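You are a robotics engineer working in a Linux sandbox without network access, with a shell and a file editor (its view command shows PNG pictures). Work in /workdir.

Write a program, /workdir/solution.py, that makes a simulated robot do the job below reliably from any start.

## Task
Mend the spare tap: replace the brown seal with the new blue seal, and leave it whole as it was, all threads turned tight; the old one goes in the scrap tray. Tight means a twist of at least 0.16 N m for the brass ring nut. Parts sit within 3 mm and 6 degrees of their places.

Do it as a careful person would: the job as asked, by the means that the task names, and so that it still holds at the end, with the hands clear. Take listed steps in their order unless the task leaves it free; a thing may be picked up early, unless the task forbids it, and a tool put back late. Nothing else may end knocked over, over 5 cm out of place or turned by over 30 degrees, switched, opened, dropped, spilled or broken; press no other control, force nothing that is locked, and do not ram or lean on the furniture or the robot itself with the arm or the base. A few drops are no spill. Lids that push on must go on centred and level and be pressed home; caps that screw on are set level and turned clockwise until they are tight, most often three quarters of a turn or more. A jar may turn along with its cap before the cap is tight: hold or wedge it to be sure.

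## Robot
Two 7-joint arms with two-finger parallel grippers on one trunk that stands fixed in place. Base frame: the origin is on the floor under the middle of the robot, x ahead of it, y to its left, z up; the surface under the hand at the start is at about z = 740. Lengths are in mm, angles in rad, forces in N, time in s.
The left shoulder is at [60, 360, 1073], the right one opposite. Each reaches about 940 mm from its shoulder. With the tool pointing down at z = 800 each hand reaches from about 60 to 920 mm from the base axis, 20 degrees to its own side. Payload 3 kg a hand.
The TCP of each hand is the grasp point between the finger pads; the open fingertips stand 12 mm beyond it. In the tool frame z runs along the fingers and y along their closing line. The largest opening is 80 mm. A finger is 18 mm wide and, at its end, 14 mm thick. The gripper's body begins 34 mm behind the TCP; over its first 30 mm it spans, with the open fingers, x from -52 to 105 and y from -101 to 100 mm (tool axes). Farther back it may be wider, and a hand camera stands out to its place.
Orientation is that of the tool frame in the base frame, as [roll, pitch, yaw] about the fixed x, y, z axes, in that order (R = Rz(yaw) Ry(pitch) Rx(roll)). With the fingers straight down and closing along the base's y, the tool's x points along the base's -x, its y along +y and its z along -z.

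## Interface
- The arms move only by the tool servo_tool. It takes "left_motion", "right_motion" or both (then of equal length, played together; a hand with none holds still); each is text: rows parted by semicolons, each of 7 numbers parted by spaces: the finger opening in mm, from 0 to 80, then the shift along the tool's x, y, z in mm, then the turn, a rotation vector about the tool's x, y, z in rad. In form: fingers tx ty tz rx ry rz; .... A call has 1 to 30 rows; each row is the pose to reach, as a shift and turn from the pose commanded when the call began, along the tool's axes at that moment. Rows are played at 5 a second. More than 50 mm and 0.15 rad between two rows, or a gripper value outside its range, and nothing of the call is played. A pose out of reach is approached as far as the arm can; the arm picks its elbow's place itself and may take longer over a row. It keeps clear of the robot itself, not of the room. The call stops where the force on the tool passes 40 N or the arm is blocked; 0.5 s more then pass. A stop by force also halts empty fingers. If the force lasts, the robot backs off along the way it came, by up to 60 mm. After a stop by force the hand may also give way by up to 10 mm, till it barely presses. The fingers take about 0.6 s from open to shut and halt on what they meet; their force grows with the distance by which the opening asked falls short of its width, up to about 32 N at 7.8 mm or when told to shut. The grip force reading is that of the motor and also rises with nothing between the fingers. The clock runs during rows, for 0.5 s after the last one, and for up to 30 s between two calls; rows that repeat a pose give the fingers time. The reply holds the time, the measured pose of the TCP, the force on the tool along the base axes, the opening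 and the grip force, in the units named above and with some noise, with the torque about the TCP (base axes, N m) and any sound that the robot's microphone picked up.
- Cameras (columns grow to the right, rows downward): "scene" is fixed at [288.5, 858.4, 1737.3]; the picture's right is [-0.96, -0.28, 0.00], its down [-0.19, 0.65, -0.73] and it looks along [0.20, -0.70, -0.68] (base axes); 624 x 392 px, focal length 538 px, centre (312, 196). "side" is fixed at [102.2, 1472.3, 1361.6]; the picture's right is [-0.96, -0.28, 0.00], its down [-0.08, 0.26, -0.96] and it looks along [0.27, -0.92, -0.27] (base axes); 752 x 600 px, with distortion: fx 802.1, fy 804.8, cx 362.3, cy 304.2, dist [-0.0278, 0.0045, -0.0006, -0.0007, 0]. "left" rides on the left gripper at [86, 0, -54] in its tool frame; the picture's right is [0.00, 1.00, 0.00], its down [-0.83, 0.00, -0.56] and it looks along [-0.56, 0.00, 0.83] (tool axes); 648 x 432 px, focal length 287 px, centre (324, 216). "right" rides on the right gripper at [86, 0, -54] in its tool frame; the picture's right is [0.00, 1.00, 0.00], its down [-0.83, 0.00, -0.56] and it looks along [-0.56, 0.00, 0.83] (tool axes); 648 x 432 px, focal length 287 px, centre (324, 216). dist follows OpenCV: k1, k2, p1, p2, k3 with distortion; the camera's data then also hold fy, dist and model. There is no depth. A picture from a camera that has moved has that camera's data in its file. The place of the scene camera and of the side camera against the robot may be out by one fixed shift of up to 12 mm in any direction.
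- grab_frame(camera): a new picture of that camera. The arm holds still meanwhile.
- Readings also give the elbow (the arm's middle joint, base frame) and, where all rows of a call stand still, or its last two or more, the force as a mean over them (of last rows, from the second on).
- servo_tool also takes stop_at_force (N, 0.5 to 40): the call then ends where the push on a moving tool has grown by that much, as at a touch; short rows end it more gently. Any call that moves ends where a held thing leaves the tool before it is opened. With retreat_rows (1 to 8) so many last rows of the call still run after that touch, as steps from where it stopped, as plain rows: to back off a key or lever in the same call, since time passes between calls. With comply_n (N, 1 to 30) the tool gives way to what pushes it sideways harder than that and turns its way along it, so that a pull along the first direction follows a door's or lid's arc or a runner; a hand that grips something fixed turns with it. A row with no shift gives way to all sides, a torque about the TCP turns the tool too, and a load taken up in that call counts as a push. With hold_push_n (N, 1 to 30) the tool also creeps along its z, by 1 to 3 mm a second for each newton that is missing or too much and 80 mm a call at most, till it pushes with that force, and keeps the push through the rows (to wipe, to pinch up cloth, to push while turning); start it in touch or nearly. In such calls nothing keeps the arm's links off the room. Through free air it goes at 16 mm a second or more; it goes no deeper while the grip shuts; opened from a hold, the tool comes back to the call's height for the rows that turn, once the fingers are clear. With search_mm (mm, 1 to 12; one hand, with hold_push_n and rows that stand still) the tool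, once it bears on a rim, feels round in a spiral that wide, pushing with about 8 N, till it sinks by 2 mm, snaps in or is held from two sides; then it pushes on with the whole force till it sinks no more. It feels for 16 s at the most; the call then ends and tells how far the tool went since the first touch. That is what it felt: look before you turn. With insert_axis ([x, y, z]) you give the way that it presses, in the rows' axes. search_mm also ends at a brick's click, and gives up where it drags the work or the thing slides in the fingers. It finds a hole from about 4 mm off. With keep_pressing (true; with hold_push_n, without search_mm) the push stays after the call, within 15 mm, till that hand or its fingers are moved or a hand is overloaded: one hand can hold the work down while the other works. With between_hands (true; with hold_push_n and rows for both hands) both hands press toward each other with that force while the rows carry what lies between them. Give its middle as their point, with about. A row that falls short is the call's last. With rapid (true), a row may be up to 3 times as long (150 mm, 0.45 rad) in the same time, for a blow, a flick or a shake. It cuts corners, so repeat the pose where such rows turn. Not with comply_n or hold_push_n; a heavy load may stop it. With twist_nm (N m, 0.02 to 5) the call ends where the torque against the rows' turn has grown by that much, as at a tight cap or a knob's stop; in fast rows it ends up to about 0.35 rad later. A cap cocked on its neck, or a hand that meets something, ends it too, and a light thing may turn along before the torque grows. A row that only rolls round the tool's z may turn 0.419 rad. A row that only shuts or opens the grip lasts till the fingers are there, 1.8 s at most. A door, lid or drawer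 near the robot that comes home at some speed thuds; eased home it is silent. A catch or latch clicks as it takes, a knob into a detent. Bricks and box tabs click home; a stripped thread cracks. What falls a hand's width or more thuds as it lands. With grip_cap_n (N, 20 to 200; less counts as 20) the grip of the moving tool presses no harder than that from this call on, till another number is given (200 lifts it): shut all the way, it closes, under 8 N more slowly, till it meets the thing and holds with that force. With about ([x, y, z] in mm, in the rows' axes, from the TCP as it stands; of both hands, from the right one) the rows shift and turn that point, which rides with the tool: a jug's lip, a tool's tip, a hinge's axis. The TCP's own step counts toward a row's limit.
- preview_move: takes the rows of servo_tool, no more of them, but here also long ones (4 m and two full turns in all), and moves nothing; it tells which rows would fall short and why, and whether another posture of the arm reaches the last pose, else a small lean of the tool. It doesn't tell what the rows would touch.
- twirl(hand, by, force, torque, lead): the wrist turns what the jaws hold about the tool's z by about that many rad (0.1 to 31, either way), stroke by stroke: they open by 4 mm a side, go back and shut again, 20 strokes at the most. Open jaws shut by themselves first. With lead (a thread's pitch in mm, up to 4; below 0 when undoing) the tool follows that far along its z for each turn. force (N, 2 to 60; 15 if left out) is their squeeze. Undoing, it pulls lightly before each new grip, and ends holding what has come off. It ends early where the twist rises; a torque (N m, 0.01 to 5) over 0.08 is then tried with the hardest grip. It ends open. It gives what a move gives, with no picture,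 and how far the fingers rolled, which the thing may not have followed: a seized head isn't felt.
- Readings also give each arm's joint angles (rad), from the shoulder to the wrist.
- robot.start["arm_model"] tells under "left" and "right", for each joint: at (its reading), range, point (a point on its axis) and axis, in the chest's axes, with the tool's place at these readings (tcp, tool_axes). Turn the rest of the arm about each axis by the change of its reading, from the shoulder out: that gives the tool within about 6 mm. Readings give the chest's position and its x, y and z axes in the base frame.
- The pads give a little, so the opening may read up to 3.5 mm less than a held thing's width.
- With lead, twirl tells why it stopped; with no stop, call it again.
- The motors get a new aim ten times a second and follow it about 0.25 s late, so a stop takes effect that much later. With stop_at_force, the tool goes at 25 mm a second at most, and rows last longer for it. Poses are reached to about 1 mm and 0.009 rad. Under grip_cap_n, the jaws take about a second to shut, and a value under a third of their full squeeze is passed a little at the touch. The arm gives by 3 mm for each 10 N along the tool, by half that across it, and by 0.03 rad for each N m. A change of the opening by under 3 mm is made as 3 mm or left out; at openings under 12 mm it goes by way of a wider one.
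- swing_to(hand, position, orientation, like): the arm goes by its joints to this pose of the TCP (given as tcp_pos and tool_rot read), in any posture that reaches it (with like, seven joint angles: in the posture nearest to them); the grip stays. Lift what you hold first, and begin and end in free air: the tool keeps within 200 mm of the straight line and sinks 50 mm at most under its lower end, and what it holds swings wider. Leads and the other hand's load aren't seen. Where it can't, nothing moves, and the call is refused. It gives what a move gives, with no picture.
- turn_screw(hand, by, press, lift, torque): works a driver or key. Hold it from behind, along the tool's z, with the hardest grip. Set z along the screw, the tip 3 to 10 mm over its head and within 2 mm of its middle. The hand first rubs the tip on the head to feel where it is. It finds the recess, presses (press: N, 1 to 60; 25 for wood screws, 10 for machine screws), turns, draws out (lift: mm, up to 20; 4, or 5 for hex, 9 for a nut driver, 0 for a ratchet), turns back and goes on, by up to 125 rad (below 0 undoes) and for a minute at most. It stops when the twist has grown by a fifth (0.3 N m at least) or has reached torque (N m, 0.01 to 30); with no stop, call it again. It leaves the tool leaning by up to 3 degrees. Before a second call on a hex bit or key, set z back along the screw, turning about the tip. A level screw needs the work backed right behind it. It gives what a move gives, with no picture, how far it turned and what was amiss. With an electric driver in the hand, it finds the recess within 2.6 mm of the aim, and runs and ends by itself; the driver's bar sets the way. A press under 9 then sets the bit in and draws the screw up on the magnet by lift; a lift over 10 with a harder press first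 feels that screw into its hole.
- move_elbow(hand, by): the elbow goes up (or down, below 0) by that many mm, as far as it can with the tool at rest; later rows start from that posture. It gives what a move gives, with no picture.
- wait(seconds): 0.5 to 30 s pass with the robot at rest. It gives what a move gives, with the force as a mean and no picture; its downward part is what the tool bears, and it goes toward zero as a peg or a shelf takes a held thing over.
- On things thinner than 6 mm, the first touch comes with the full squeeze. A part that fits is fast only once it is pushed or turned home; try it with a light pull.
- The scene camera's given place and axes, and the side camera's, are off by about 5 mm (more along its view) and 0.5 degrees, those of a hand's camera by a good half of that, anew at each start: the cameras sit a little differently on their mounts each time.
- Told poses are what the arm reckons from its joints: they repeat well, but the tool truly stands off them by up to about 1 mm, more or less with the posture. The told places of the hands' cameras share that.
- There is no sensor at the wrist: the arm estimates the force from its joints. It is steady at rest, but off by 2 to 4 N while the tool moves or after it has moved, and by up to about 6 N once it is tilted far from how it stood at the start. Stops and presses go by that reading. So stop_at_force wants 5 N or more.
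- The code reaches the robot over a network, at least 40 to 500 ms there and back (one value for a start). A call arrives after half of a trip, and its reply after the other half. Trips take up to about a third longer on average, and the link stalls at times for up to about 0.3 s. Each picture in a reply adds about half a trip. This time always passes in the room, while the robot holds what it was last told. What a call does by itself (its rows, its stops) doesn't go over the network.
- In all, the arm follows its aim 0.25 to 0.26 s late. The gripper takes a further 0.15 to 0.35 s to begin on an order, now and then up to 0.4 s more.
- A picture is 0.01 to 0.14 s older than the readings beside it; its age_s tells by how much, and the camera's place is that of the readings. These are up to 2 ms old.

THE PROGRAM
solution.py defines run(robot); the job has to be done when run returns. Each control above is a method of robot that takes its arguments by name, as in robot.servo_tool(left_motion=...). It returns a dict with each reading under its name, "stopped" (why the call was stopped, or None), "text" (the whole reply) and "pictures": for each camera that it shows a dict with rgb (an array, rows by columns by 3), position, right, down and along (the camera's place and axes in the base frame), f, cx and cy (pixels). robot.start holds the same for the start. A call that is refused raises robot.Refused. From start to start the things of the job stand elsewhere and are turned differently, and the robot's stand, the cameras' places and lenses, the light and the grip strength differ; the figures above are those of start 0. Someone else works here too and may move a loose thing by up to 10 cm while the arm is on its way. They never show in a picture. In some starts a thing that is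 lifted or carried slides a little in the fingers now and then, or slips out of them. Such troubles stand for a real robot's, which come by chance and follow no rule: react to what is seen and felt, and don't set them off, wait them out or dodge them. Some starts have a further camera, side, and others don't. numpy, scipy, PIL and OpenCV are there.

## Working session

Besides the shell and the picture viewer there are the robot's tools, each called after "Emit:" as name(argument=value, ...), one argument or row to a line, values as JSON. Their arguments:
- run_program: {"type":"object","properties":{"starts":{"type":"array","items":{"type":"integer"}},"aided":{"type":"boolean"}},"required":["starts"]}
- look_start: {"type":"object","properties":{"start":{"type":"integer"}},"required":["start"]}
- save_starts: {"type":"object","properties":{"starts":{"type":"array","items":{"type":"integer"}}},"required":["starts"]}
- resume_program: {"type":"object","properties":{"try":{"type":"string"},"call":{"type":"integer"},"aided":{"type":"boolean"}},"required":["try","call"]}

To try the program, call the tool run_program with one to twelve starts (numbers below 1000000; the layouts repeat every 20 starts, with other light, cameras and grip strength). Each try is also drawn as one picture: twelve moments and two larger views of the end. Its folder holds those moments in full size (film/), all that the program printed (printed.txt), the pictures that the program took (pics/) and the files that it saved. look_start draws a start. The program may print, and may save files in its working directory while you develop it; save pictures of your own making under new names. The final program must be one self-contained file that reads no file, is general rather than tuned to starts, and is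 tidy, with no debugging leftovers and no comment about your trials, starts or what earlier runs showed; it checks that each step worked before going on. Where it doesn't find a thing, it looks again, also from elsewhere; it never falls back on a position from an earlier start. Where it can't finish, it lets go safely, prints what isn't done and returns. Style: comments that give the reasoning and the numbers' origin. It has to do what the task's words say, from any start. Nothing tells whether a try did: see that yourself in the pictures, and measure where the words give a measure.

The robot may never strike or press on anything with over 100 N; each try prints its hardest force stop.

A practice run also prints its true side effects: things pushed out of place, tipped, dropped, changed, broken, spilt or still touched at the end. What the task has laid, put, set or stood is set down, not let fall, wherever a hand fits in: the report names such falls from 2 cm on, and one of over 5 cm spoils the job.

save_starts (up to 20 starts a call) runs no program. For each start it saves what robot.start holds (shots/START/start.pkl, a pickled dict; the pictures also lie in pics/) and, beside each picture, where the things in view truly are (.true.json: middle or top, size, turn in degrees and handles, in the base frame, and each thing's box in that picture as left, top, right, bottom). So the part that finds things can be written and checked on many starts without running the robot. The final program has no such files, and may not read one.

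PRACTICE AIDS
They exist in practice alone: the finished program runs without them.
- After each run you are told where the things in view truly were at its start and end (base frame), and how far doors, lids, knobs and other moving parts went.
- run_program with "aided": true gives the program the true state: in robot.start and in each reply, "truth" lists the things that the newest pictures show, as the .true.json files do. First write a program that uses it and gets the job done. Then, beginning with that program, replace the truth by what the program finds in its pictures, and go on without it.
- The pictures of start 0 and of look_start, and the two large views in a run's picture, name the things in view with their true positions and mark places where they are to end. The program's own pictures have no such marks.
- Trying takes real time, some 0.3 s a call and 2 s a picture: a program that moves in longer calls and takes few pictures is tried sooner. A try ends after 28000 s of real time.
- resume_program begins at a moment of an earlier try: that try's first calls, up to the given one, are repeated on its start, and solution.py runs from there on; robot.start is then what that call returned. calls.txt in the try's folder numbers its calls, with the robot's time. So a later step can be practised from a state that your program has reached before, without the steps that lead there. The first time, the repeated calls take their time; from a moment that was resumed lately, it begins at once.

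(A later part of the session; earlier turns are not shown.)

```bash
cd /workdir; cat src/e_job.py
```

```text
# --------------------------------------------------------------------------
# The job.
# --------------------------------------------------------------------------

ATTEMPTS = 5
LEFT_REST = np.array([480.0, 380.0, 1080.0])
LOOKOUTS = [(620, -130), (620, 60), (600, -330), (450, -100)]    # at 1100, they cover the bench
# Parts are laid out in rows before the tap and to its right, far end first: the handle comes off
# first, and its lever needs the room. 75 between them lets the open fingers in.
PARKING = [(x, y) for x in (-150, -240) for y in (-320, -245, -170, -95)]
HANDOVER = [(-250, y) for y in (60, -10, 130, 200)]
PARKING_YAW = 90
PEG_HEADING = 200           # on the peg the spout points away from the tap and the leaflet
SEAL_TILT = 60              # leaning so, the hand passes the stem and reaches the foot of the post


class Job:
    def __init__(self, robot):
        self.left, self.right = Hand(robot, 'left'), Hand(robot, 'right')
        self.tap = self.peg = None          # the post's axis at z = 0; the pose of the peg's plate
        self.home = {}                      # by name: each part's pose on the finished tap
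        self.where = {}                     # by name: where each part is, or was last
        self.lost = {NEW_SEAL.name}         # the parts that have to be looked for
        self.spots = []                     # free places on the table

    # ---- Looking round ----

    def survey(self):
        """Find the tap, calibrate the right camera on its handle, and find room for the parts."""
        self.left.travel(LEFT_REST, 0, 0, 20)
        hand = self.right
        hand.opening = 70
        for place in LOOKOUTS:
            hand.rise(CLEAR)
            hand.travel(np.array([*place, 1100.0]), 0, 0, 20)
            views = [hand.view()]
            handle = find_handle(views[0], HANDLE.seat)
            if handle:
                break
        else:
            raise Trouble('the tap is not to be seen')
        dot = handle.base + HANDLE.face[1] * UP
        views += [hand.look_at(dot, distance, yaw) for yaw, distance in ((0, 200), (0, 150), (180, 150))]
        self.tap, hand.mount = calibrate(views, hand.shift, dot)
        lever = with_heading(views, HANDLE, Pose(at_height(self.tap, HANDLE.seat))).heading
        # Two more views, the last as near as a held part, settle the error along the line of sight.
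        for height in (70, 8):
            hand.travel(at_height(self.tap, dot[2] + height), nearest_turn(lever + 180, MID_YAW))
            views.append(hand.view())
        self.tap, hand.mount = calibrate(views, hand.shift, dot)
        for part in (HANDLE, DOME, NUT, SLIP_RING, SPOUT, OLD_SEAL):
            pose = Pose(at_height(self.tap, part.seat))
            self.home[part.name] = with_heading(views[:4], part, pose) if part.shape.rods else pose
        self.where = {**self.home, NEW_SEAL.name: Pose(at_height(self.tap - [150, -50, 0], RAILS))}
        self.home[NEW_SEAL.name] = self.home[OLD_SEAL.name]

        self.spots, view = self.free_spots(hand, PARKING)
        self.find_peg([*views[:2], view])

    def find_peg(self, views):
        """The peg stands beside the block, in line with it. It is wood on wood, so it is found by
        its plate, and then measured from close by and from three sides."""
        hand, bench = self.right, self.home[HANDLE.name].frame
        guess = Pose(at_height(self.tap + bench @ [180, 80, 0], TABLE), bench)
        for reach in (50, 150):
            rough = fit(views, PEG, guess, (reach, reach, 0, 0, 0, 8))
            hand.opening = 78
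            views = [hand.look_at(at_height(rough.base, PEG_TOP), 190, yaw) for yaw in (0, 90, 180)]
            self.peg = fit(views, PEG, rough, (6, 6, 0, 0, 0, 4))
            if self.peg.score > 0.2:
                return
        raise Trouble('the peg for the spout is not to be seen')

    def on_tap(self, pose):
        return apart(pose.base, self.tap) < 20

    def look_for(self, part):
        """Find a part anew: on the post or the peg if it was last near them, else on the bench."""
        hand, near = self.right, self.where[part.name].base
        self.clear_away(self.left)
        hand.opening = 78
        posts = [(at_height(self.tap, part.seat), STEM_TOP)] if apart(near, self.tap) < 80 else []
        if part is SPOUT:
            posts = sorted([(at_height(self.tap, part.seat), STEM_TOP),
                            (at_height(self.peg.base, PEG_PLATE), PEG_TOP)],
                           key=lambda post: apart(post[0], near))
        for foot, top in posts:
            hand.rise(CLEAR)
            views = [hand.look_at(at_height(foot, top - 20), 170 + STEM_TOP - top, yaw, 10)
                     for yaw in (0, 120)]
            pose = find_on_post(views, part, foot, top)
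            if pose:
                return pose
        offsets = [(0, 0), (-130, 0), (0, -150), (0, 150), (-130, -150), (-130, 150), (90, 0)]
        for count, (x, y) in enumerate(offsets if part is not SPOUT else []):
            place = near + [x, y, 0]
            view = hand.look_down(place, 90 * (count % 3))
            pose = find_flat(view, part, place, 250 if part in (HANDLE, NEW_SEAL) else 120)
            if pose and not self.is_other_part(part, pose):
                return pose
        raise Trouble(f'the {part.name} is not to be seen')

    def is_other_part(self, part, pose):
        return any(apart(pose.base, other.base) < 20 for name, other in self.where.items()
                   if name != part.name and name not in self.lost) or self.on_tap(pose)

    def obstacles(self, part):
        """What a hand has to miss on its way down, as upright discs: x, y, top and radius."""
        bench = self.home[HANDLE.name].frame
        edge = [(x, y) for x in np.linspace(-73, 73, 13) for y in np.linspace(-50, 50, 9)]
        discs = [(*at_height(self.tap + bench @ [x, y, 0], BLOCK_TOP), 2) for x, y in edge]
        discs += [(*at_height(self.tap, STEM_TOP), 29), (*at_height(self.peg.base, PEG_TOP), 20)]
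        for other in (HANDLE, DOME, NUT, SLIP_RING, SPOUT):
            pose = self.where[other.name]
            if other is not part and other.name not in self.lost:
                discs.append((*pose.base + other.face[1] * UP, 29))
                for start, end, _ in other.shape.rods:
                    discs += [(*pose.base + pose.frame @ point + 10 * UP, 12)
                              for point in np.linspace(start, np.multiply(end, [1.3, 1, 1]), 8)]
        return np.array(discs)

    def best_yaw(self, part, grip, preferred):
        """The yaw nearest to the preferred one that keeps the hand 12 clear of everything."""
        half = part.width / 2 + 10
        # Fingertips, knuckles, palm, the box behind it and the camera: tool x from and to,
        # half width in tool y, and height of the underside over the TCP.
        body = [(-9, 9, half + 14, -12), (-12, 12, half + 26, 8), (-31, 31, 100, 34),
                (-52, -20, 18, 44), (20, 106, 15, 51)]
        discs = self.obstacles(part)

        def room(yaw):
            x, y, _ = ((discs[:, :3] - grip) @ attitude(yaw, 0, 0)).T
            return min(np.min(np.hypot(x - np.clip(x, back, front), np.maximum(abs(y) - side, 0))
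                              - discs[:, 3], where=discs[:, 2] > grip[2] + low - 4, initial=12)
                       for back, front, side, low in body)

        return max(range(-90, 241, 15), key=lambda yaw: room(yaw) - 0.001 * abs(yaw - preferred))

    # ---- Taking and laying down ----

    def clear_away(self, hand):
        """Make room for the other hand."""
        hand.rise(CLEAR)
        if hand is self.left and apart(hand.at, LEFT_REST) > 10:
            hand.travel(LEFT_REST, 0, 0, 20)
        elif hand is self.right:
            hand.travel(at_height(self.tap + [-130, -280, 0], CLEAR + 35), 30, 0, 0)

    def fetch(self, part, hand=None):
        """Get a part into the hand and up to the travelling height, from wherever it is."""
        if part.name in self.lost:
            self.where[part.name] = self.look_for(part)
        pose = self.where[part.name]
        hand = hand or self.right
        if part is SPOUT:
            self.lift_spout(pose)
        elif self.on_tap(pose):
            self.draw_off(part, pose)
        elif apart(pose.base, hand.shoulder) > REACH:
            other = self.left if hand is self.right else self.right
            self.pick_up(other, part, pose)
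            self.set_down(other, shared=True)
            self.pick_up(hand, part, self.where[part.name])
        else:
            self.pick_up(hand, part, pose)

    def grasp(self, hand, part, pose, z):
        """Go down to z with open fingers, shut them, and check by their gap what they hold."""
        self.lost.add(part.name)
        if hand.feel(z, force=8) > z + 3:
            raise Trouble(f'the fingers met something on their way to the {part.name}')
        soft = part in SEALS and not self.on_tap(pose)
        gap = hand.fingers(0)
        if abs(gap - (SQUASHED if soft else part.width)) > 3:
            hand.fingers(part.width + 20)
            raise Trouble(f'the fingers closed to {gap:.0f}, which is not the {part.name}')
        hand.hold(part, pose)

    def pick_up(self, hand, part, pose):
        """Take a part that lies flat. It may have been moved, so look again just before."""
        self.clear_away(self.left if hand is self.right else self.right)
        self.lost.add(part.name)
        hand.opening = part.width + 20
        grip = pose.base + part.hold * UP
        yaw = (nearest_turn(pose.heading + 180, MID_YAW) if part is HANDLE
               else self.best_yaw(part, grip, PARKING_YAW))
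        hand.rise(CLEAR)
        hand.travel(at_height(grip, CLEAR), yaw, 0, 0)
        hand.travel(grip + 50 * UP)
        seen = find_flat(hand.view(), part, pose.base, 14)
        if not seen:
            raise Trouble(f'the {part.name} is no longer where it was')
        if np.linalg.norm(seen.base - pose.base) > 1.5 or part is HANDLE:
            pose = seen
        grip = pose.base + part.hold * UP
        hand.travel(grip + 24 * UP)
        self.grasp(hand, part, pose, grip[2])
        hand.rise(CLEAR)

    def tap_yaw(self):
        """With this yaw the fingers close square to the spout, and so stay clear of its tube."""
        return nearest_turn(self.home[SPOUT.name].heading, MID_YAW)

    def draw_off(self, part, pose):
        """Take a part off the post with the right hand, straight from above."""
        hand = self.right
        hand.opening = part.width + 20
        yaw = (pose.heading + 180 if part is HANDLE
               else heading_of(pose.axis) + 180 if pose.lean > 15 else self.tap_yaw())
        grip = pose.base + part.hold * UP + 4 * (pose.axis - UP)
        # Lower than this, the palm would come down on the stem.
        grip[2] = max(grip[2], STEM_TOP - 33)
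        hand.rise(CLEAR)
        hand.travel(at_height(grip, CLEAR), nearest_turn(yaw, MID_YAW), 0, 0)
        hand.travel(grip + 20 * UP)
        self.grasp(hand, part, pose, grip[2])
        if part is NUT:
            self.unscrew()
        elif part in (HANDLE, DOME) and pose.base[2] < part.seat + 1 and not pose.score:
            # The fingers have centred on a part that is fast: that places the axis best of all.
            self.tap = hand.centred(self.tap)
        if hand.held.base[2] < STEM_TOP:
            hand.go(hand.aim + (STEM_TOP + 4 - hand.held.base[2]) * UP, step=5)
        hand.rise(CLEAR)

    def unscrew(self):
        """Turn the nut back in strokes, rising with its thread, until a light pull lifts it."""
        hand, (first, last) = self.right, (-60, 220)
        for _ in range(8):
            hand.go(hand.aim + PITCH * (last - hand.angles[0]) / 360 * UP, yaw=last)
            z = hand.aim[2]
            if hand.feel(z + 9, force=8) > z + 6:
                return
            hand.go(at_height(hand.aim, z))
            nut = Pose(at_height(self.tap, hand.held.base[2]))
            hand.fingers(NUT.width + 20)
            hand.travel(at_height(self.tap, z), first, 0, 0)
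            self.grasp(hand, NUT, nut, z)
        hand.fingers(NUT.width + 20)
        raise Trouble('the ring nut does not come free')

    def free_spots(self, hand, offsets):
        """These places beside the tap, with those first where a picture shows bare table."""
        spots = [at_height(self.tap + [x, y, 0], TABLE) for x, y in offsets]
        view = hand.look_down(np.mean(spots, axis=0), 0)
        return sorted(spots, key=lambda spot: clutter(view, spot) > 0.03), view

    def set_down(self, hand, shared=False):
        """Set the held part on the first free spot; a shared one is in reach of both hands."""
        part = hand.load[0]
        spots = self.free_spots(hand, HANDOVER)[0] if shared or hand is self.left else self.spots
        taken = np.array([pose.base for name, pose in self.where.items() if name != part.name])
        for spot in spots:
            if apart(taken, spot).min() > 60:
                hand.rise(CLEAR)
                hand.travel(at_height(spot, CLEAR), PARKING_YAW)
                if self.lay(hand, spot):
                    return
        raise Trouble(f'there is no free place for the {part.name}')

    def lay(self, hand, spot, opening=None):
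        """Lower the held part onto a spot and let go, unless it meets something well above."""
        hand.check_load()
        hand.carry(spot + 25 * UP)
        if hand.lower(spot[2] - 3, spot[2] + 3) > spot[2] + 9:
            return False
        self.release(hand, Pose(at_height(hand.held.base, spot[2]), level(hand.held.heading)), opening)
        return True

    def release(self, hand, pose, opening=None):
        part = hand.load[0]
        self.where[part.name] = pose
        self.lost.discard(part.name)
        hand.fingers(opening or part.width + 20)
        hand.rise(CLEAR)

    def take_off(self, part):
        self.fetch(part)
        self.set_down(self.right)

    # ---- Putting parts back ----

    def thread_on(self, foot, top, enough, heading=None):
        """Lower the held part over a post that ends at top, until its underside is below enough.

        The holes have under 1 mm of play, about as much as the arm's own error, so a part often
        lands on the rim first; the arm's spiral search then finds the way in.
        """
        hand = self.right
        for _ in range(3):
            hand.check_load()
            hand.carry(at_height(foot, top + 6), heading)
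            if apart(hand.held.base, foot) > 0.6:
                hand.adopt()
                hand.carry(at_height(foot, top + 6), heading)
            for _ in range(3):
                if hand.lower(foot[2] - 6, enough) > enough:
                    hand.check_load()
                if hand.held.base[2] <= enough:
                    return
                before = hand.at[2]
                hand.search(8)
                if hand.held.base[2] <= enough:
                    return
                if hand.at[2] > before - 1.5:
                    break
            hand.go(hand.aim + (top + 6 - hand.held.base[2]) * UP, step=6)
        raise Trouble(f'the {hand.load[0].name} does not go on')

    def put_on(self, part):
        hand, home = self.right, self.home[part.name]
        self.fetch(part)
        snaps = hand.snaps
        heading = home.heading if part is HANDLE else None
        hand.travel(at_height(self.tap, CLEAR), nearest_turn(home.heading + 180, MID_YAW)
                    if part is HANDLE else self.tap_yaw())
        self.thread_on(at_height(self.tap, part.seat), STEM_TOP, part.seat + part.slack, heading)
        seated = home._replace(base=at_height(self.tap, part.seat))
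        if part is NUT:
            self.tighten()
        elif part is not SLIP_RING:
            self.press_home(snaps)
        self.where[part.name] = seated
        hand.fingers(part.width + 20)
        hand.rise(CLEAR)
        self.inspect(part)

    def press_home(self, snaps):
        """The dome and the handle are clips; by the task, 24 N is the most that one needs."""
        hand = self.right
        for force in (26, 32):
            hand.go(hand.aim - 20 * UP, step=1.5, stop_at_force=force)
            if hand.snaps > snaps:
                return
        raise Trouble(f'the {hand.load[0].name} did not snap home')

    def tighten(self):
        """Screw the nut down, to about twice the 0.16 N m that the task asks for."""
        hand = self.right
        hand.load = None
        for _ in range(4):
            wrist = hand.reading('joint angles')[-1]
            stopped = hand.call('twirl', hand=hand.side, by=25, force=20, torque=0.3, lead=PITCH)
            hand.angles[0] -= np.degrees(hand.reading('joint angles')[-1] - wrist)
            hand.adopt()
            hand.opening = hand.gap
            if 'twist' in stopped:
                return
        raise Trouble('the ring nut does not get tight')

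    def inspect(self, part, hand=None):
        """Check by sight that a part sits in its place, within the task's 3 mm and 6 degrees."""
        hand, home = hand or self.right, self.where[part.name]
        view = hand.view()
        seen = confirm(view, part.shape, home, (1, 1, 8, 6, 6, 8 if part.shape.rods else 0))
        turn = np.degrees(Rotation.from_matrix(seen.frame @ home.frame.T).magnitude())
        print(f'   {part.name}: {seen.base - home.base} {turn:.1f} {seen.score:.2f}')
        self.lost.discard(part.name)

    # ---- The spout ----

    def lift_spout(self, pose):
        """Take the spout by its tube, level it so that its sleeve runs free, and draw it off."""
        hand = self.right
        hand.opening = SPOUT.width + 26
        grip = pose.base + pose.frame @ [TUBE_GRIP, 0, SPOUT.hold]
        hand.rise(CLEAR)
        hand.travel(at_height(grip, CLEAR), nearest_turn(pose.heading, MID_YAW), 0, 0)
        self.lost.add(SPOUT.name)
        # It may have swivelled. The tube's weight cocks the sleeve by the 2 degrees of its play.
        heading = with_heading([hand.view()], SPOUT, pose, 15).heading
        if abs(nearest_turn(heading - pose.heading, 0)) < 5:
            heading = pose.heading
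        pose = Pose(pose.base, leaning(heading, 2))
        grip = pose.base + pose.frame @ [TUBE_GRIP, 0, SPOUT.hold + 2]
        hand.travel(grip + 25 * UP, nearest_turn(heading, hand.angles[0]))
        self.grasp(hand, SPOUT, pose, grip[2])
        hand.go(hand.held.base + 4 * UP, tilt=hand.righting()[2], point=hand.load[1].base)
        top = POST_TOP if self.on_tap(pose) else PEG_TOP
        hand.go(hand.aim + (top + 6 - hand.held.base[2]) * UP, step=5)
        hand.rise(CLEAR)

    def hang_spout(self, foot, top, end, heading):
        """Lower the held spout over a post that has this end, and let go of it.

        A push of 4 N on the sleeve turns the spout in the pads, so it cannot feel for the post.
        Instead the camera looks down the sleeve and sees both, and its own error drops out.
        """
        hand = self.right
        for _ in range(ATTEMPTS):
            hand.rise(CLEAR)
            hand.carry(at_height(foot, STEM_TOP + 22), heading)
            hand.check_load()
            hand.carry(at_height(foot, top + 5), heading, step=20)
            seen = fit([hand.view()], end, Pose(at_height(foot, TABLE)), (6, 6, 0, 0, 0, 0))
            if seen.score > SEEN:
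                foot = at_height(seen.base, foot[2])
            hand.carry(at_height(foot, top + 5), heading)
            hand.lower(top - 8)
            sleeve = fit([hand.view()], SPOUT.shape, hand.held, (4, 1.5, 9, 2, 9, 0), level(heading))
            if sleeve.score > SEEN and sleeve.base[2] < top - 4:
                break
        else:
            raise Trouble('the spout does not go on')
        z = hand.lower(foot[2] - 4, foot[2] + 2)
        self.release(hand, Pose(at_height(foot, max(z, foot[2])), level(heading)), SPOUT.width + 26)

    def take_off_spout(self):
        self.fetch(SPOUT)
        self.park_spout()

    def park_spout(self):
        self.hang_spout(at_height(self.peg.base, PEG_PLATE), PEG_TOP, PEG_END, PEG_HEADING)

    def put_on_spout(self):
        home = self.home[SPOUT.name]
        self.fetch(SPOUT)
        self.hang_spout(at_height(self.tap, SPOUT.seat), POST_TOP, POST_END, home.heading)
        self.where[SPOUT.name] = home
        self.inspect(SPOUT)

    # ---- The seals ----

    def lift_old_seal(self):
        """Take the old seal off the post with the left hand; False if it is not there.

        Down on the flange the pads reach it only with a corner. That will not hold once it leaves
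        the stem, squashes and sags by 10. So it is first hung on the post's rim and taken anew.
        """
        hand, yaw, axis = self.left, 105, self.tap
        back = toward(yaw)
        self.clear_away(self.right)
        hand.opening = 76
        hand.rise(CLEAR)
        hand.travel(at_height(axis + 120 * back, CLEAR + 55), yaw, 0, 45)
        hand.travel(at_height(axis + 5 * back, CLEAR - 15), tilt=SEAL_TILT)

        def take(offset, z, pose):
            hand.travel(at_height(axis + offset * back, z + 15), step=20)
            try:
                self.grasp(hand, OLD_SEAL, pose._replace(base=pose.base + axis), z)
            except Trouble:
                return False
            return True

        # A seal that has slipped may hang on the rim already; else it has run down to the flange.
        hung = Pose(at_height(9 * back, POST_TOP - 12), leaning(yaw, 42))
        if not (OLD_SEAL.name in self.lost and take(9, POST_TOP - 6, hung)):
            # At this height the fingers' corners just clear the flange.
            if not take(5, OLD_SEAL.seat + 15.5, Pose(OLD_SEAL.seat * UP)):
                return False
            # The fingers have centred on the seal: that is where this arm has the axis.
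            axis = hand.centred(axis)
            hand.go(at_height(axis + 5 * back, POST_TOP + 22), step=6)
            hand.go(at_height(axis + 13 * back, POST_TOP + 22), step=4)
            hand.feel(POST_TOP + 5, POST_TOP + 20, force=5, step=2)
            hand.fingers(60)
            if not take(9, POST_TOP - 6, hung):
                raise Trouble('the brown seal did not stay on the rim of the post')
        # Leaning back by the angle at which it hangs will level it, just below the fingertips.
        to_tool = attitude(0, 0, SEAL_TILT - 42).T
        hand.load = OLD_SEAL, Pose(to_tool @ (-18 * UP), to_tool)
        hand.go(at_height(axis + 6 * back, POST_TOP + 9), step=4)
        hand.go(at_height(hand.aim, STEM_TOP + 22), step=4)
        hand.rise(CLEAR)
        return True

    def scrap_old_seal(self):
        hand = self.left
        if apart(self.where[OLD_SEAL.name].base, self.tap) > 40 or not self.lift_old_seal():
            self.fetch(OLD_SEAL, hand)
        tray = self.tap + [50, 200, 0]
        for _ in range(3):
            tray = self.look_for_tray(tray)
            hand.carry(tray + 110 * UP)
            seen = find_tray(hand.view())
            if seen is not None and apart(seen, tray) < 15:
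                break
        if not self.lay(hand, tray, 56):
            raise Trouble('something is in the way over the scrap tray')
        self.inspect(OLD_SEAL, hand)

    def look_for_tray(self, near):
        hand = self.left
        for x, y in [(-40, 0), (-100, 100), (-100, -150), (-250, 0)]:
            tray = find_tray(hand.look_down(near + [x, y, 0], 105))
            if tray is not None:
                return tray
        raise Trouble('the scrap tray is not to be seen')

    def put_on_new_seal(self):
        """Thread the new seal on from above, then lean the hand over to take it down the post."""
        hand = self.right
        self.fetch(NEW_SEAL)
        hand.travel(at_height(self.tap, CLEAR), -90)
        hand.carry(at_height(self.tap, STEM_TOP + 4))
        # It springs round once the stem is inside it.
        hand.lower(POST_TOP + 12)
        hand.go(rest=4)
        if hand.gap < NEW_SEAL.width - 4:
            raise Trouble('the blue seal missed the stem')
        self.thread_on(at_height(self.tap, POST_TOP - 8), POST_TOP + 4, POST_TOP - 8)
        hand.lower(POST_TOP - 14)
        # The post keeps the seal level while the pads turn on it; going a little too far and
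        # back takes out the drag.
        middle = hand.load[1].base + 4 * hand.load[1].axis
        for tilt in (SEAL_TILT + 8, SEAL_TILT):
            hand.go(tilt=tilt, point=middle, turn=3)
        hand.feel(NEW_SEAL.seat + 7, NEW_SEAL.seat + 17)
        self.release(hand, self.home[NEW_SEAL.name], 60)
        hand.travel(at_height(self.tap, CLEAR), tilt=0)
        self.inspect(NEW_SEAL)

    # ---- The whole ----

    def let_go(self):
        """After trouble: put down what the hands hold, open them and draw them back."""
        for hand in (self.left, self.right):
            if hand.load and hand.load[0] is SPOUT:
                self.park_spout()
            elif hand.load:
                self.set_down(hand)
            if hand.opening < 20:
                hand.fingers(76)
            hand.rise(CLEAR)

    def steps(self):
        stack = (HANDLE, DOME, NUT, SLIP_RING)
        return [('find the tap', self.survey),
                *[(f'take off the {part.name}', partial(self.take_off, part)) for part in stack],
                ('take off the spout', self.take_off_spout),
                ('put the brown seal in the scrap tray', self.scrap_old_seal),
                ('put on the blue seal', self.put_on_new_seal),
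                ('put on the spout', self.put_on_spout),
                *[(f'put on the {part.name}', partial(self.put_on, part)) for part in stack[::-1]]]

    def attempt(self, name, step):
        for count in range(ATTEMPTS):
            try:
                if count:
                    self.let_go()
                step()
                return True
            except Trouble as trouble:
                print(f'Trying to {name}: {trouble}.')
                if isinstance(trouble, Slip):
                    self.where[trouble.part.name] = trouble.pose
        return False


def run(robot):
    job = Job(robot)
    steps = job.steps()
    while steps and job.attempt(*steps[0]):
        steps.pop(0)
    job.attempt('let go', job.let_go)
    if steps:
        print('Not done: ' + '; '.join(name for name, _ in steps) + '.')
    else:
        print('The tap is mended.')
```

```bash
cd /workdir; cat dev/mk.py dev/spy.py dev/lab.py dev/f1.py dev/x2.py dev/tr.sh; ls runs | tail -30
```

```text
# mk.py            -> final program;  mk.py spy -> with logging;  mk.py RUN STEPWORDS [LASTWORDS|experiment.py] -> resume build
import sys,glob,pickle
src=''.join(open(f).read() for f in sorted(glob.glob('/workdir/src/*.py')))
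a=sys.argv[1:]
if a: src+=open('/workdir/dev/spy.py').read()
if a and a[0].endswith('.py'):
    src+=open(a[0]).read()+'\n_run=lambda spy: experiment(Job(spy), spy)\n'
elif len(a)>1:
    st=pickle.load(open(glob.glob('/workdir/runs/'+a[0]+'*/states.pkl')[0],'rb'))
    n,(name,state)=[(n,s) for n,s in st.items() if a[1] in s[0]][0]
    last=None
    if len(a)>2 and a[2].endswith('.py'): src+=open(a[2]).read()
    elif len(a)>2: last=a[2]
    src+='RESUME = %r\n'%((n,name,state,last),); print('call',n,name)
compile(src,'solution.py','exec'); open('/workdir/solution.py','w').write(src)


# ======================= development wrapper (not part of the program) =======================
import sys as _sys, pickle as _pickle, inspect as _inspect, traceback as _tb, re as _re
np.set_printoptions(precision=1, suppress=True, linewidth=200)
_run, _Job = run, Job
_S = dict(n=0, truth={}, log=[], job=None, t=0, states={})
_NAMES = {'handle': 'chrome handle', 'dome': 'dome cover', 'ring nut': 'ring nut', 'slip ring': 'slip ring', 'spout': 'swivel spout', 'brown seal': 'brown seal', 'blue seal': 'blue seal'}
def _true(name):
    t = [v for k, v in _S['truth'].items() if _NAMES[name] in k]
    if not t: return None
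    t = t[0]; c = np.array(t['centre'], float)
    b = c - {'handle': 37.2, 'spout': 78.2}.get(name, 0) * toward(t['yaw']) - UP * {'handle': 18.3, 'spout': 41, 'dome': 12, 'ring nut': 8.5}.get(name, 4)
    if name == 'spout': b = c - leaning(t['yaw'], t['tilt']) @ [78, 0, 41.5]
    return b, t['tilt'], t['yaw']
def _stack():
    f = _sys._getframe(2); out = []
    while f:
        n = f.f_code.co_name
        if n not in ('call', 'play', 'go', 'run', 'attempt', '<listcomp>', '<genexpr>', '<module>', 'f', '_resume') and f.f_code.co_filename == _stack.__code__.co_filename: out.append(n)
        f = f.f_back
    return '/'.join(out[::-1])
class _Spy:
    def __init__(s, robot, trace): s.r, s.trace, s.start, s.Refused = robot, trace, robot.start, robot.Refused
    def __getattr__(s, tool):
        def f(**kw):
            r = getattr(s.r, tool)(**kw); _S['n'] += 1; where = _stack(); job = _S['job']
            t = r.get('truth') or []
            if isinstance(t, dict): t = t.get('things', t)
            now = {x['name']: x for x in t}
            if tool == 'grab_frame':
                _S['truth'].update(now); h = getattr(job, kw['camera'], None)
                _S['log'].append(dict(n=_S['n'], tag=where, cam=kw['camera'], truth=now, at=h and h.at, axes=h and h.axes, gap=h and h.gap, mount=h and h.mount, shift=h.shift if h and h.shifts else None, tap=job.tap, load=h and h.load and (h.load[0].name, tuple(h.held))))
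                print(_S['n'], where, 'PIC', kw['camera'], file=s.trace)
            elif 'left_tcp_pos' in r:
                side = kw.get('hand') or ('left' if 'left_motion' in kw else 'right'); _S['t'] = r['time']; _S.setdefault('q', []).append((_S['n'], side, r[side + '_joint angles'], r[side + '_elbow'], r[side + '_tcp_pos'], r[side + '_tool_rot']))
                ex = [x for x in r['text'].split('\n') if x and not x.startswith(('left', 'right', 'chest', 'time', 'stopped', 'stops so', 'hardest press'))]
                opts = {k: v for k, v in kw.items() if not k.endswith('motion') and k != 'hand'}
                a = Rotation.from_matrix(Rotation.from_euler('xyz', r[side + '_tool_rot']).as_matrix() @ FINGERS_DOWN).as_euler('ZXY', degrees=True)
                print(_S['n'], where, side[0], 't%.0f' % r['time'], np.array(r[side + '_tcp_pos']) - (job.tap if job.tap is not None else 0), a, 'F', np.array(r[side + '_force']), 'Tz', r[side + '_torque'][2], 'gap', r[side + '_finger_gap'], 'E%d,%d,%d' % tuple(r[side + '_elbow']), opts or '', _re.sub(r'stopped in row (\d+) \(\w+ hand\): ', r'r\1 ', r['stopped'] or '')[:70], ex or '', file=s.trace)
            s.trace.flush()
            return r
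        return f
class Job(_Job):
    def __init__(s, robot):
        _S['job'] = s; _Job.__init__(s, robot)
    def attempt(s, name, step):
        _S['states'][_S['n']] = (name, _dump(s))
        print('##', _S['n'], name, file=_S['trace'])
        return _Job.attempt(s, name, step)
def _dump(s):
    hands = {h.side: dict(aim=h.aim.tolist(), angles=h.angles.tolist(), opening=float(h.opening), shift=h.shift.tolist() if h.shifts else None, mount=h.mount.tolist()) for h in (s.left, s.right)}
    P = lambda p: p and (p.base.tolist(), p.frame.tolist(), float(p.score))
    return dict(hands=hands, tap=None if s.tap is None else s.tap.tolist(), peg=P(s.peg), home={k: P(v) for k, v in s.home.items()}, where={k: P(v) for k, v in s.where.items()}, lost=sorted(s.lost), spots=[x.tolist() for x in s.spots])
def _load(s, d):
    P = lambda p: p and Pose(np.array(p[0]), np.array(p[1]), p[2])
    s.tap = np.array(d['tap']); s.peg = P(d['peg']); s.home = {k: P(v) for k, v in d['home'].items()}; s.where = {k: P(v) for k, v in d['where'].items()}; s.lost = set(d['lost']); s.spots = [np.array(x) for x in d['spots']]
    for h in (s.left, s.right):
        e = d['hands'][h.side]; h.aim, h.angles, h.opening, h.mount = np.array(e['aim']), np.array(e['angles']), e['opening'], np.array(e['mount']); h.shifts = [np.array(e['shift'])] * 5 if e['shift'] else []
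_check = Hand.check_load
def _cl(h):
    before = h.held; n = _S['n']; _check(h); t = _true(h.load[0].name); A = level(h.angles[0]); p = h.held
    print('     load', h.load[0].name, 'moved', A.T @ (p.base - before.base), 'axis', np.degrees(A.T @ p.axis)[:2], 'head %.1f score %.2f base z %.1f' % (p.heading, p.score, p.base[2]), ('ERR %s true tilt %s yaw %s' % (A.T @ (p.base - t[0]), t[1], t[2])) if t and n != _S['n'] else '', file=_S['trace'])
_cl.__name__ = 'check_load'; Hand.check_load = _cl
class _Tee:
    def __init__(s, *f): s.f = f
    def write(s, x):
        for f in s.f: f.write(x)
    def flush(s): pass
RESUME = None
def run(robot):
    out = _sys.stdout; _S['trace'] = tr = open('trace.txt', 'w'); _sys.stdout = _Tee(out, tr)
    try:
        spy = _Spy(robot, tr)
        if RESUME is None: _run(spy)
        else: _resume(spy)
    except Exception: _tb.print_exc(file=_sys.stdout)
    finally:
        print('t=%.0f calls=%d' % (_S['t'], _S['n'])); _sys.stdout = out; tr.close(); _pickle.dump(_S['log'], open('log.pkl', 'wb')); _pickle.dump(_S.get('q'), open('q.pkl', 'wb')); _pickle.dump(_S['states'], open('states.pkl', 'wb'))
def _resume(spy):
    n, name, state, last = RESUME; _S['n'] = n
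    job = Job(spy); _load(job, state)
    if 'experiment' in globals(): return experiment(job, spy)
    steps = job.steps(); names = [s[0] for s in steps]
    for s in steps[names.index(name):names.index(last) + 1 if last else None]:
        if not job.attempt(*s): print('FAILED', s[0]); break
# helpers for offline work on logged runs
import sys, glob, pickle, json, time
import numpy as np, cv2
sys.path.insert(0,'/workdir/dev')
exec(''.join(open(f).read() for f in sorted(glob.glob('/workdir/src/*.py'))))
np.set_printoptions(precision=1, suppress=True, linewidth=200)
NAMES = {'handle': 'chrome handle', 'dome': 'dome cover', 'ring nut': 'ring nut', 'slip ring': 'slip ring', 'spout': 'swivel spout', 'brown seal': 'brown seal', 'blue seal': 'blue seal'}
def load(run):
    d='/workdir/runs/'+run
    L=pickle.load(open(d+'/log.pkl','rb')); pics=sorted(glob.glob(d+'/pics/*.png')); pics=pics[len(pics)-len(L):]
    for e,p in zip(L,pics): e['file']=p; e['run']=run
    return L
def view_of(e):
    j=json.load(open(e['file'][:-4]+'.json')); j=j.get('camera',j) if isinstance(j.get('camera'),dict) else j
    j['rgb']=cv2.imread(e['file'])[:,:,::-1]
    shift=e['shift'] if e['shift'] is not None else np.array(j['position'])-e['at']-e['axes']@CAMERA
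    return View(j,shift,e['mount'])
def truth(e,name):
    t=[v for k,v in e['truth'].items() if NAMES.get(name,name) in k]
    return t[0] if t else None
def draw(v,shape,p,size=150,sc=2,text=''):
    P,T,_=outline(shape,p,v.eye); px=v.project(p.base+P); c=np.clip(px.mean(0),-50,[700,480]).astype(int)
    im=cv2.resize(np.pad(v.rgb[:,:,::-1],((300,300),(300,300),(0,0)))[c[1]+300-size//2:c[1]+300+size//2,c[0]+300-size//2:c[0]+300+size//2].astype(np.uint8),None,fx=sc,fy=sc,interpolation=cv2.INTER_CUBIC)
    for q in px: cv2.circle(im,tuple(np.round((q-c+size//2+0.5)*sc-0.5).astype(int).tolist()),1,(0,255,0),-1)
    cv2.putText(im,text,(3,12),0,0.42,(0,255,255),1)
    return im
def crop(v,point,size=150,sc=2,text=''):
    c=np.clip(v.project(point),-50,[700,480]).astype(int)
    im=cv2.resize(np.pad(v.rgb[:,:,::-1],((300,300),(300,300),(0,0)))[c[1]+300-size//2:c[1]+300+size//2,c[0]+300-size//2:c[0]+300+size//2].astype(np.uint8),None,fx=sc,fy=sc,interpolation=cv2.INTER_CUBIC)
    cv2.putText(im,text,(3,12),0,0.42,(0,255,255),1)
    return im
def sheet(ims,n=5,f='/tmp/m.png'):
    ims=list(ims)
    while len(ims)%n: ims.append(ims[0]*0)
    cv2.imwrite(f,np.vstack([np.hstack(ims[i:i+n]) for i in range(0,len(ims),n)]))
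def ortho(views,centre,half=(420,760),sc=0.8):
    xs=np.arange(half[0],-half[0],-1/sc); ys=np.arange(half[1],-half[1],-1/sc)
    P=np.stack([*np.meshgrid(xs+centre[0],ys+centre[1],indexing='ij'),np.full((len(xs),len(ys)),TABLE)],-1)
    out=np.zeros(P.shape,np.float32); best=np.full(P.shape[:2],1e9)
    for v in views:
        px=v.project(P); ok=v.shows(P)&(px[...,1]<290); d=np.linalg.norm(P-v.eye,axis=-1)
        m=ok&(d<best); out[m]=sample(v.rgb,px)[m]; best[m]=d[m]
    im=out[:,:,::-1].astype(np.uint8).copy()
    for y in range(-700,701,100):
        u=int((half[1]-y)*sc); cv2.line(im,(u,0),(u,8),(0,255,255)); cv2.putText(im,str(y),(u-12,20),0,0.35,(0,255,255),1)
    for x in range(-400,401,100):
        u=int((half[0]-x)*sc); cv2.line(im,(0,u),(8,u),(0,255,255)); cv2.putText(im,str(x),(10,u+4),0,0.35,(0,255,255),1)
    return im
exec(open('/workdir/dev/lab.py').read())
def rest_pose(part,t,rest,heading=None):
    roll,pitch,height=rest
    fr=Rotation.from_euler('ZYX',[t['yaw'] if heading is None else heading,pitch,roll],degrees=True).as_matrix()
    off={'handle':[37.2,0,18.3],'spout':[78,0,41.5]}.get(part.name,[0,0,part.face[1]/2])
    return Pose(at_height(np.array(t['centre'])-fr@off,TABLE+height),fr)
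ABOUT_UP=np.roll(np.eye(3),1,axis=1)
if __name__=='__main__':
    ims=[]
    for run,part,cond,rest,head,ns in (('046_start9',HANDLE,175,1,None,(290,292,304,297,294)),('046_start13',HANDLE,90,2,None,(316,330,320,323,318)),('048_start1',DOME,180,1,None,(107,109,111,113,178)),('048_start1',NUT,90,2,-90,(178,180,182,184,188)),('048_start1',NUT,180,1,None,(200,202,204,206,215))):
        L={e['n']:e for e in load(run)}
        for n in ns:
            e=L[n]; v=view_of(e); t=truth(e,part.name); p=rest_pose(part,t,part.rests[rest],head)
            q=fit([v],part.shape,p,(0,3,3,3,0,0),ABOUT_UP)
            print(part.name,n,q.base-p.base,'%.2f'%q.score)
            ims.append(draw(v,part.shape,q._replace(),130,2,'%d %.2f'%(n,q.score)))
    sheet(ims,5)

def experiment(job, robot):
    rng = np.random.default_rng(int(abs(robot.start['right_tcp_pos'][0]) * 10))
    hand = job.right
    job.attempt('find the tap', job.survey)
    def T(name):
        t = [v for k, v in _S['truth'].items() if _NAMES[name] in k][0]
        return np.array(t['centre']), t['tilt'], t['yaw']
    def shots(part, near):
        hand.opening = 78
        hand.look_down(near + [*rng.uniform(-50, 50, 2), 0], rng.choice([0, 90, 180]))
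        c = T(part.name)[0]
        hand.look_down(near + [*rng.uniform(-70, 70, 2), 0], rng.choice([45, 135]))
        y = rng.uniform(-40, 60)
        for yaw in (y, y + 110):
            hand.look_at(T(part.name)[0], 190, yaw, 0)
        print(part.name, 'rests', T(part.name), 'from', near)
        hand.rise(CLEAR)
    def step(name, f): job.attempt(name, f)
    def drop(part, spot, tilt, z, yaw):
        job.fetch(part)
        hand.travel(at_height(spot, CLEAR), yaw)
        hand.travel(at_height(spot, TABLE + z), tilt=tilt, turn=5)
        hand.fingers(part.width + 8); hand.fingers(76)
        hand.rise(CLEAR); hand.travel(tilt=0)
        shots(part, spot)
    def turn(part, centre, heading, end):
        # closing square to `heading`; the hand's camera stands toward heading + 180
        hand.opening = min(part.width + 20, 80)
        grip = centre - 6 * attitude(heading, 0, -30)[:, 2]
        grip[2] = max(grip[2], TABLE + 17)
        hand.travel(at_height(grip, CLEAR), heading, 0, 0)
        hand.travel(grip + 45 * UP, heading, 0, -30)
        hand.view()
        print('feel', hand.feel(grip[2], force=8) - grip[2], 'gap', hand.fingers(0))
        local = hand.axes.T @ (centre - hand.at); local[1] = 0
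        hand.go(hand.aim + 45 * UP, step=10)
        hand.travel(at_height(centre, TABLE + 55), tilt=end, point=local, turn=5)
        z = hand.feel(TABLE + 16, TABLE + 40)
        print('down to', z - TABLE, 'centre', (hand.at + hand.axes @ local)[2] - TABLE, hand.reply['stopped'])
        hand.fingers(min(part.width + 20, 80))
        hand.go(hand.aim + 50 * UP, step=10); hand.rise(CLEAR); hand.travel(tilt=0)
    at = lambda x, y: at_height(job.tap + [x, y, 0], TABLE)
    step('handle', lambda: drop(HANDLE, at(-120, -380), rng.uniform(80, 110), 85, rng.uniform(170, 200)))
    for part, spot in ((DOME, at(-170, -210)), (NUT, at(-190, -100))):
        def one():
            job.fetch(part); hand.travel(at_height(spot, CLEAR), 90); job.lay(hand, spot)
            turn(part, spot + part.face[1] / 2 * UP, 180, 56)
            shots(part, spot)
            c, tilt, _ = T(part.name)
            if 60 < tilt < 120 and rng.random() < 0.8:
                turn(part, c, 180, 48)
                shots(part, spot)
        step(part.name, one)
    def slip():
        job.fetch(SLIP_RING); hand.travel(at_height(at(-20, -260), CLEAR), 90); hand.fingers(70); shots(SLIP_RING, at(-20, -260))
    step('slip ring', slip)
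    step('spout', lambda: drop(SPOUT, at(-330, -250), 0, rng.choice([55, 150]), rng.uniform(60, 120)))
#!/bin/bash
# tr.sh RUN FROM TO : compact trace between two call numbers
awk -v a=$2 -v b=$3 '{n=($1=="##")?$2:$1} n ~ /^[0-9]+$/ {c=n+0} c>=a && c<=b' /workdir/runs/$1*/trace.txt | sed -E "s/[a-z_]+\/([a-z_]+\/[a-z_]+) /\1 /; s/^([0-9]+) ([a-z_]+\/)+([a-z_]+\/[a-z_]+) /\1 \3 /; s/the force on the tool changed.*(\[|$)/TOUCH /; s/ +/ /g; s/\[ /[/g; s/'stop_at_force': /f/; s/ Tz [-0-9.]+//" | cut -c1-${4:-170}
040_start8
040_start9
041_start10
041_start11
041_start12
041_start13
041_start14
041_start15
041_start7
041_start9
042_start11
042_start4
043_start4
044_start11
044_start4
045_start11
045_start4
046_start11
046_start13
046_start16
046_start17
046_start18
046_start6
046_start7
046_start9
047_start7
048_start1
048_start2
049_start20
049_start3
```

```bash
cd /workdir; for d in runs/04[0-9]_*; do if [ -f $d/trace.txt ]; then grep -H -n "slipped out" $d/trace.txt | cut -c1-150; fi; done; echo; cat dev/hist.py; ls runs/046_start9 runs/046_start9/film | head -40
```

```text
runs/044_start4/trace.txt:176:Trying to put the brown seal in the scrap tray: the brown seal slipped out of the fingers.
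runs/044_start4/trace.txt:201:Trying to put the brown seal in the scrap tray: the brown seal slipped out of the fingers.
runs/044_start4/trace.txt:227:Trying to put the brown seal in the scrap tray: the brown seal slipped out of the fingers.
runs/044_start4/trace.txt:252:Trying to put the brown seal in the scrap tray: the brown seal slipped out of the fingers.
runs/046_start13/trace.txt:157:Trying to put the brown seal in the scrap tray: the brown seal slipped out of the fingers.
runs/046_start13/trace.txt:182:Trying to put the brown seal in the scrap tray: the brown seal slipped out of the fingers.
runs/046_start13/trace.txt:319:Trying to put on the dome: the dome slipped out of the fingers.
runs/046_start13/trace.txt:349:Trying to put on the handle: the handle slipped out of the fingers.
runs/046_start16/trace.txt:157:Trying to put the brown seal in the scrap tray: the brown seal slipped out of the fingers.
runs/046_start16/trace.txt:182:Trying to put the brown seal in the scrap tray: the brown seal slipped out of the fingers.
runs/046_start16/trace.txt:208:Trying to put the brown seal in the scrap tray: the brown seal slipped out of the fingers.
runs/046_start16/trace.txt:256:Trying to put the brown seal in the scrap tray: the brown seal slipped out of the fingers.
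runs/046_start18/trace.txt:158:Trying to put the brown seal in the scrap tray: the brown seal slipped out of the fingers.
runs/046_start18/trace.txt:183:Trying to put the brown seal in the scrap tray: the brown seal slipped out of the fingers.
runs/046_start7/trace.txt:157:Trying to put the brown seal in the scrap tray: the brown seal slipped out of the fingers.
runs/046_start7/trace.txt:296:Trying to put on the handle: the handle slipped out of the fingers.
runs/046_start9/trace.txt:98:Trying to take off the ring nut: the ring nut slipped out of the fingers.
runs/046_start9/trace.txt:319:Trying to put on the handle: the handle slipped out of the fingers.

# hist.py RUNPREFIX... : truth of the spout/handle heading through a run, home estimates
import sys,glob,pickle,numpy as np
np.set_printoptions(precision=1,suppress=True)
for d in sorted(sum((glob.glob('/workdir/runs/'+a+'*') for a in sys.argv[1:]),[])):
    try: L=pickle.load(open(d+'/log.pkl','rb')); S=pickle.load(open(d+'/states.pkl','rb'))
    except Exception: continue
    if len(S)<2: continue
    st=list(S.values())[1][1]; hd=lambda F:np.degrees(np.arctan2(F[1][0],F[0][0]))
    tap=[np.array(v['centre'],float) for l in L for k,v in l['truth'].items() if 'dome' in k][0]*[1,1,0]
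    seq=[(l['truth'].get('swivel spout') or {}).get('yaw') for l in L if 'inspect' in l['tag']]
    print(d[14:],'tap err',np.array(st['tap'])[:2]-tap[:2],'peg err',(np.array(st['peg'][0])-tap-[80,-180,0])[:2],'spout %.1f lever %.1f'%(hd(st['home']['spout'][1]),hd(st['home']['handle'][1])),seq[2:])
runs/046_start9:
calls.txt
film
film.png
log.pkl
pics
printed.txt
solution.py
states.pkl
trace.txt

runs/046_start9/film:
00_0s.png
01_30s.png
02_73s.png
03_98s.png
04_129s.png
05_163s.png
06_235s.png
07_299s.png
08_372s.png
09_461s.png
10_710s.png
11_819s.png
```

```bash
cd /workdir; bash dev/tr.sh 046_start9 274 290; echo; bash dev/tr.sh 046_start13 298 314
```

```text
274 lower/feel r t667 [-0.2 0.1 860. ] [144.9 -0.1 0.2] F [0. 0.5 3.1] gap 55.4 {f6} r8 TOUCH 
275 put_on/press_home r t670 [-0.7 0.1 858.7] [145.1 -0.1 0.2] F [-1.6 1.1 3. ] gap 55.4 {f26} r11 TOUCH 
276 put_on/fingers r t672 [-0.7 0.1 858.7] [145. -0.1 0.3] F [1.1 -1.1 3. ] gap 76.4 
277 put_on/rise r t674 [0.8 -1.4 944.9] [145. -0. -0.1] F [1.2 -0.9 0.6] gap 76.4 
278 inspect/view PIC right
 dome: [0. 0. 0.] 0.0 0.65
## 278 put on the handle
279 pick_up/travel r t678 [-148.8 -320. 945. ] [90.2 -0.1 -0.4] F [2.6 -0.5 3.6] gap 57.4 
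280 pick_up/travel r t680 [-148.9 -320. 809.1] [89.7 -0. -0.2] F [1.8 -0.5 1.6] gap 57.4 
281 pick_up/view PIC right
282 pick_up/travel r t681 [-149.3 -319.2 783.1] [89.7 -0. -0.2] F [2.1 -2.7 1.8] gap 57.4 
283 grasp/feel r t684 [-148.8 -319.1 758.6] [89.7 -0. -0.2] F [2.3 -0.7 1.1] gap 57.4 {f8} 
284 grasp/fingers r t686 [-149. -319.1 758.7] [89.7 -0. -0.2] F [2.6 -0.9 1.4] gap 37.5 
285 pick_up/rise r t688 [-149.2 -319.1 944.4] [89.7 0.1 -0.3] F [-0.2 -0.8 -2.7] gap 37.5 
286 put_on/travel r t690 [-96.3 -209. 944.7] [89.6 0.3 -0.1] F [0.7 -3.4 0.6] gap 0.0 r4 the held thing left the tool; the commanded pose is now the measure ['heard: thud
Trying to put on the handle: the handle slipped out of the fingers.
287 let_go/fingers r t692 [-96.3 -208.9 944.7] [89.6 0.2 -0.1] F [0.8 -3.1 0.2] gap 76.4 
288 let_go/rise r t693 [-96.3 -208.9 944.7] [89.6 0.2 -0.1] F [0.8 -3.1 0.2] gap 76.4 
289 look_down/travel r t696 [-96.8 -208.6 990.6] [0.1 -0.2 21.7] F [1.9 0.1 0.7] gap 76.4 
290 look_down/view PIC right

298 put_on/travel r t751 [0.5 0.3 945.6] [144.9 -0.2 -0.1] F [-0.3 -0.1 -0.2] gap 55.6 
299 check_load/view PIC right
 load dome moved [-0. 0. 0.] axis [0.1 0. ] head 54.7 score 0.72 base z 929.8 ERR [-0.1 -1. 0.8] true tilt 0 yaw -90.0
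300 carry/travel r t753 [-0.1 -0.5 904.7] [144.7 -0.2 -0.1] F [1.1 0.3 -0.8] gap 55.6 
301 lower/feel r t758 [0.4 0.2 860.9] [144.7 -0.2 -0.1] F [0.3 -1.7 -0.3] gap 55.6 {f6} r18 TOUCH 
302 put_on/press_home r t761 [0.4 0.1 859.5] [144.8 -0.3 0. ] F [1.2 -2.2 0.8] gap 55.6 {f26} r12 TOUCH 
303 put_on/fingers r t763 [-1.1 0.2 859.1] [144.8 -0.3 0. ] F [0.8 -0.7 -0.3] gap 76.4 
304 put_on/rise r t765 [-1.1 0.3 944.3] [144.8 -0.3 0. ] F [0.5 1.2 -0.7] gap 76.4 
305 inspect/view PIC right
 dome: [0. 0. 0.] 0.0 0.59
## 305 put on the handle
306 pick_up/travel r t770 [-151.4 -317.9 944.3] [89.9 -0.1 0.2] F [-0.7 -0.5 0.8] gap 57.6 
307 pick_up/travel r t772 [-151. -318.5 808.3] [89.9 -0.1 0.2] F [-0.7 0.5 0.5] gap 57.6 
308 pick_up/view PIC right
309 pick_up/travel r t774 [-150.2 -320. 783. ] [89.9 -0.1 0.2] F [-0.7 0.4 0.4] gap 57.6 
310 grasp/feel r t777 [-150. -319.7 759. ] [89.9 -0.1 0.2] F [0.8 -0.3 -1.2] gap 57.6 {f8} 
311 grasp/fingers r t779 [-150.1 -319.7 759.2] [89.9 -0.1 0.2] F [0.8 -0.4 -1.2] gap 37.6 
312 pick_up/rise r t781 [-151.4 -319. 863.2] [89.9 -0.3 0.2] F [0.5 0.1 0.5] gap 21.8 r6 the held thing left the tool; the commanded pose is now the measure 
Trying to put on the handle: the handle slipped out of the fingers.
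313 let_go/fingers r t783 [-151.3 -319.1 863.1] [89.9 -0.2 0.2] F [0.8 -0.7 1.4] gap 75.6 
314 let_go/rise r t785 [-151. -319.2 945.3] [89.9 -0.2 0.2] F [1.6 -1.6 0. ] gap 75.6 
```

```bash
cd /workdir; python dev/mk.py spy
```

```text
(no output)
```

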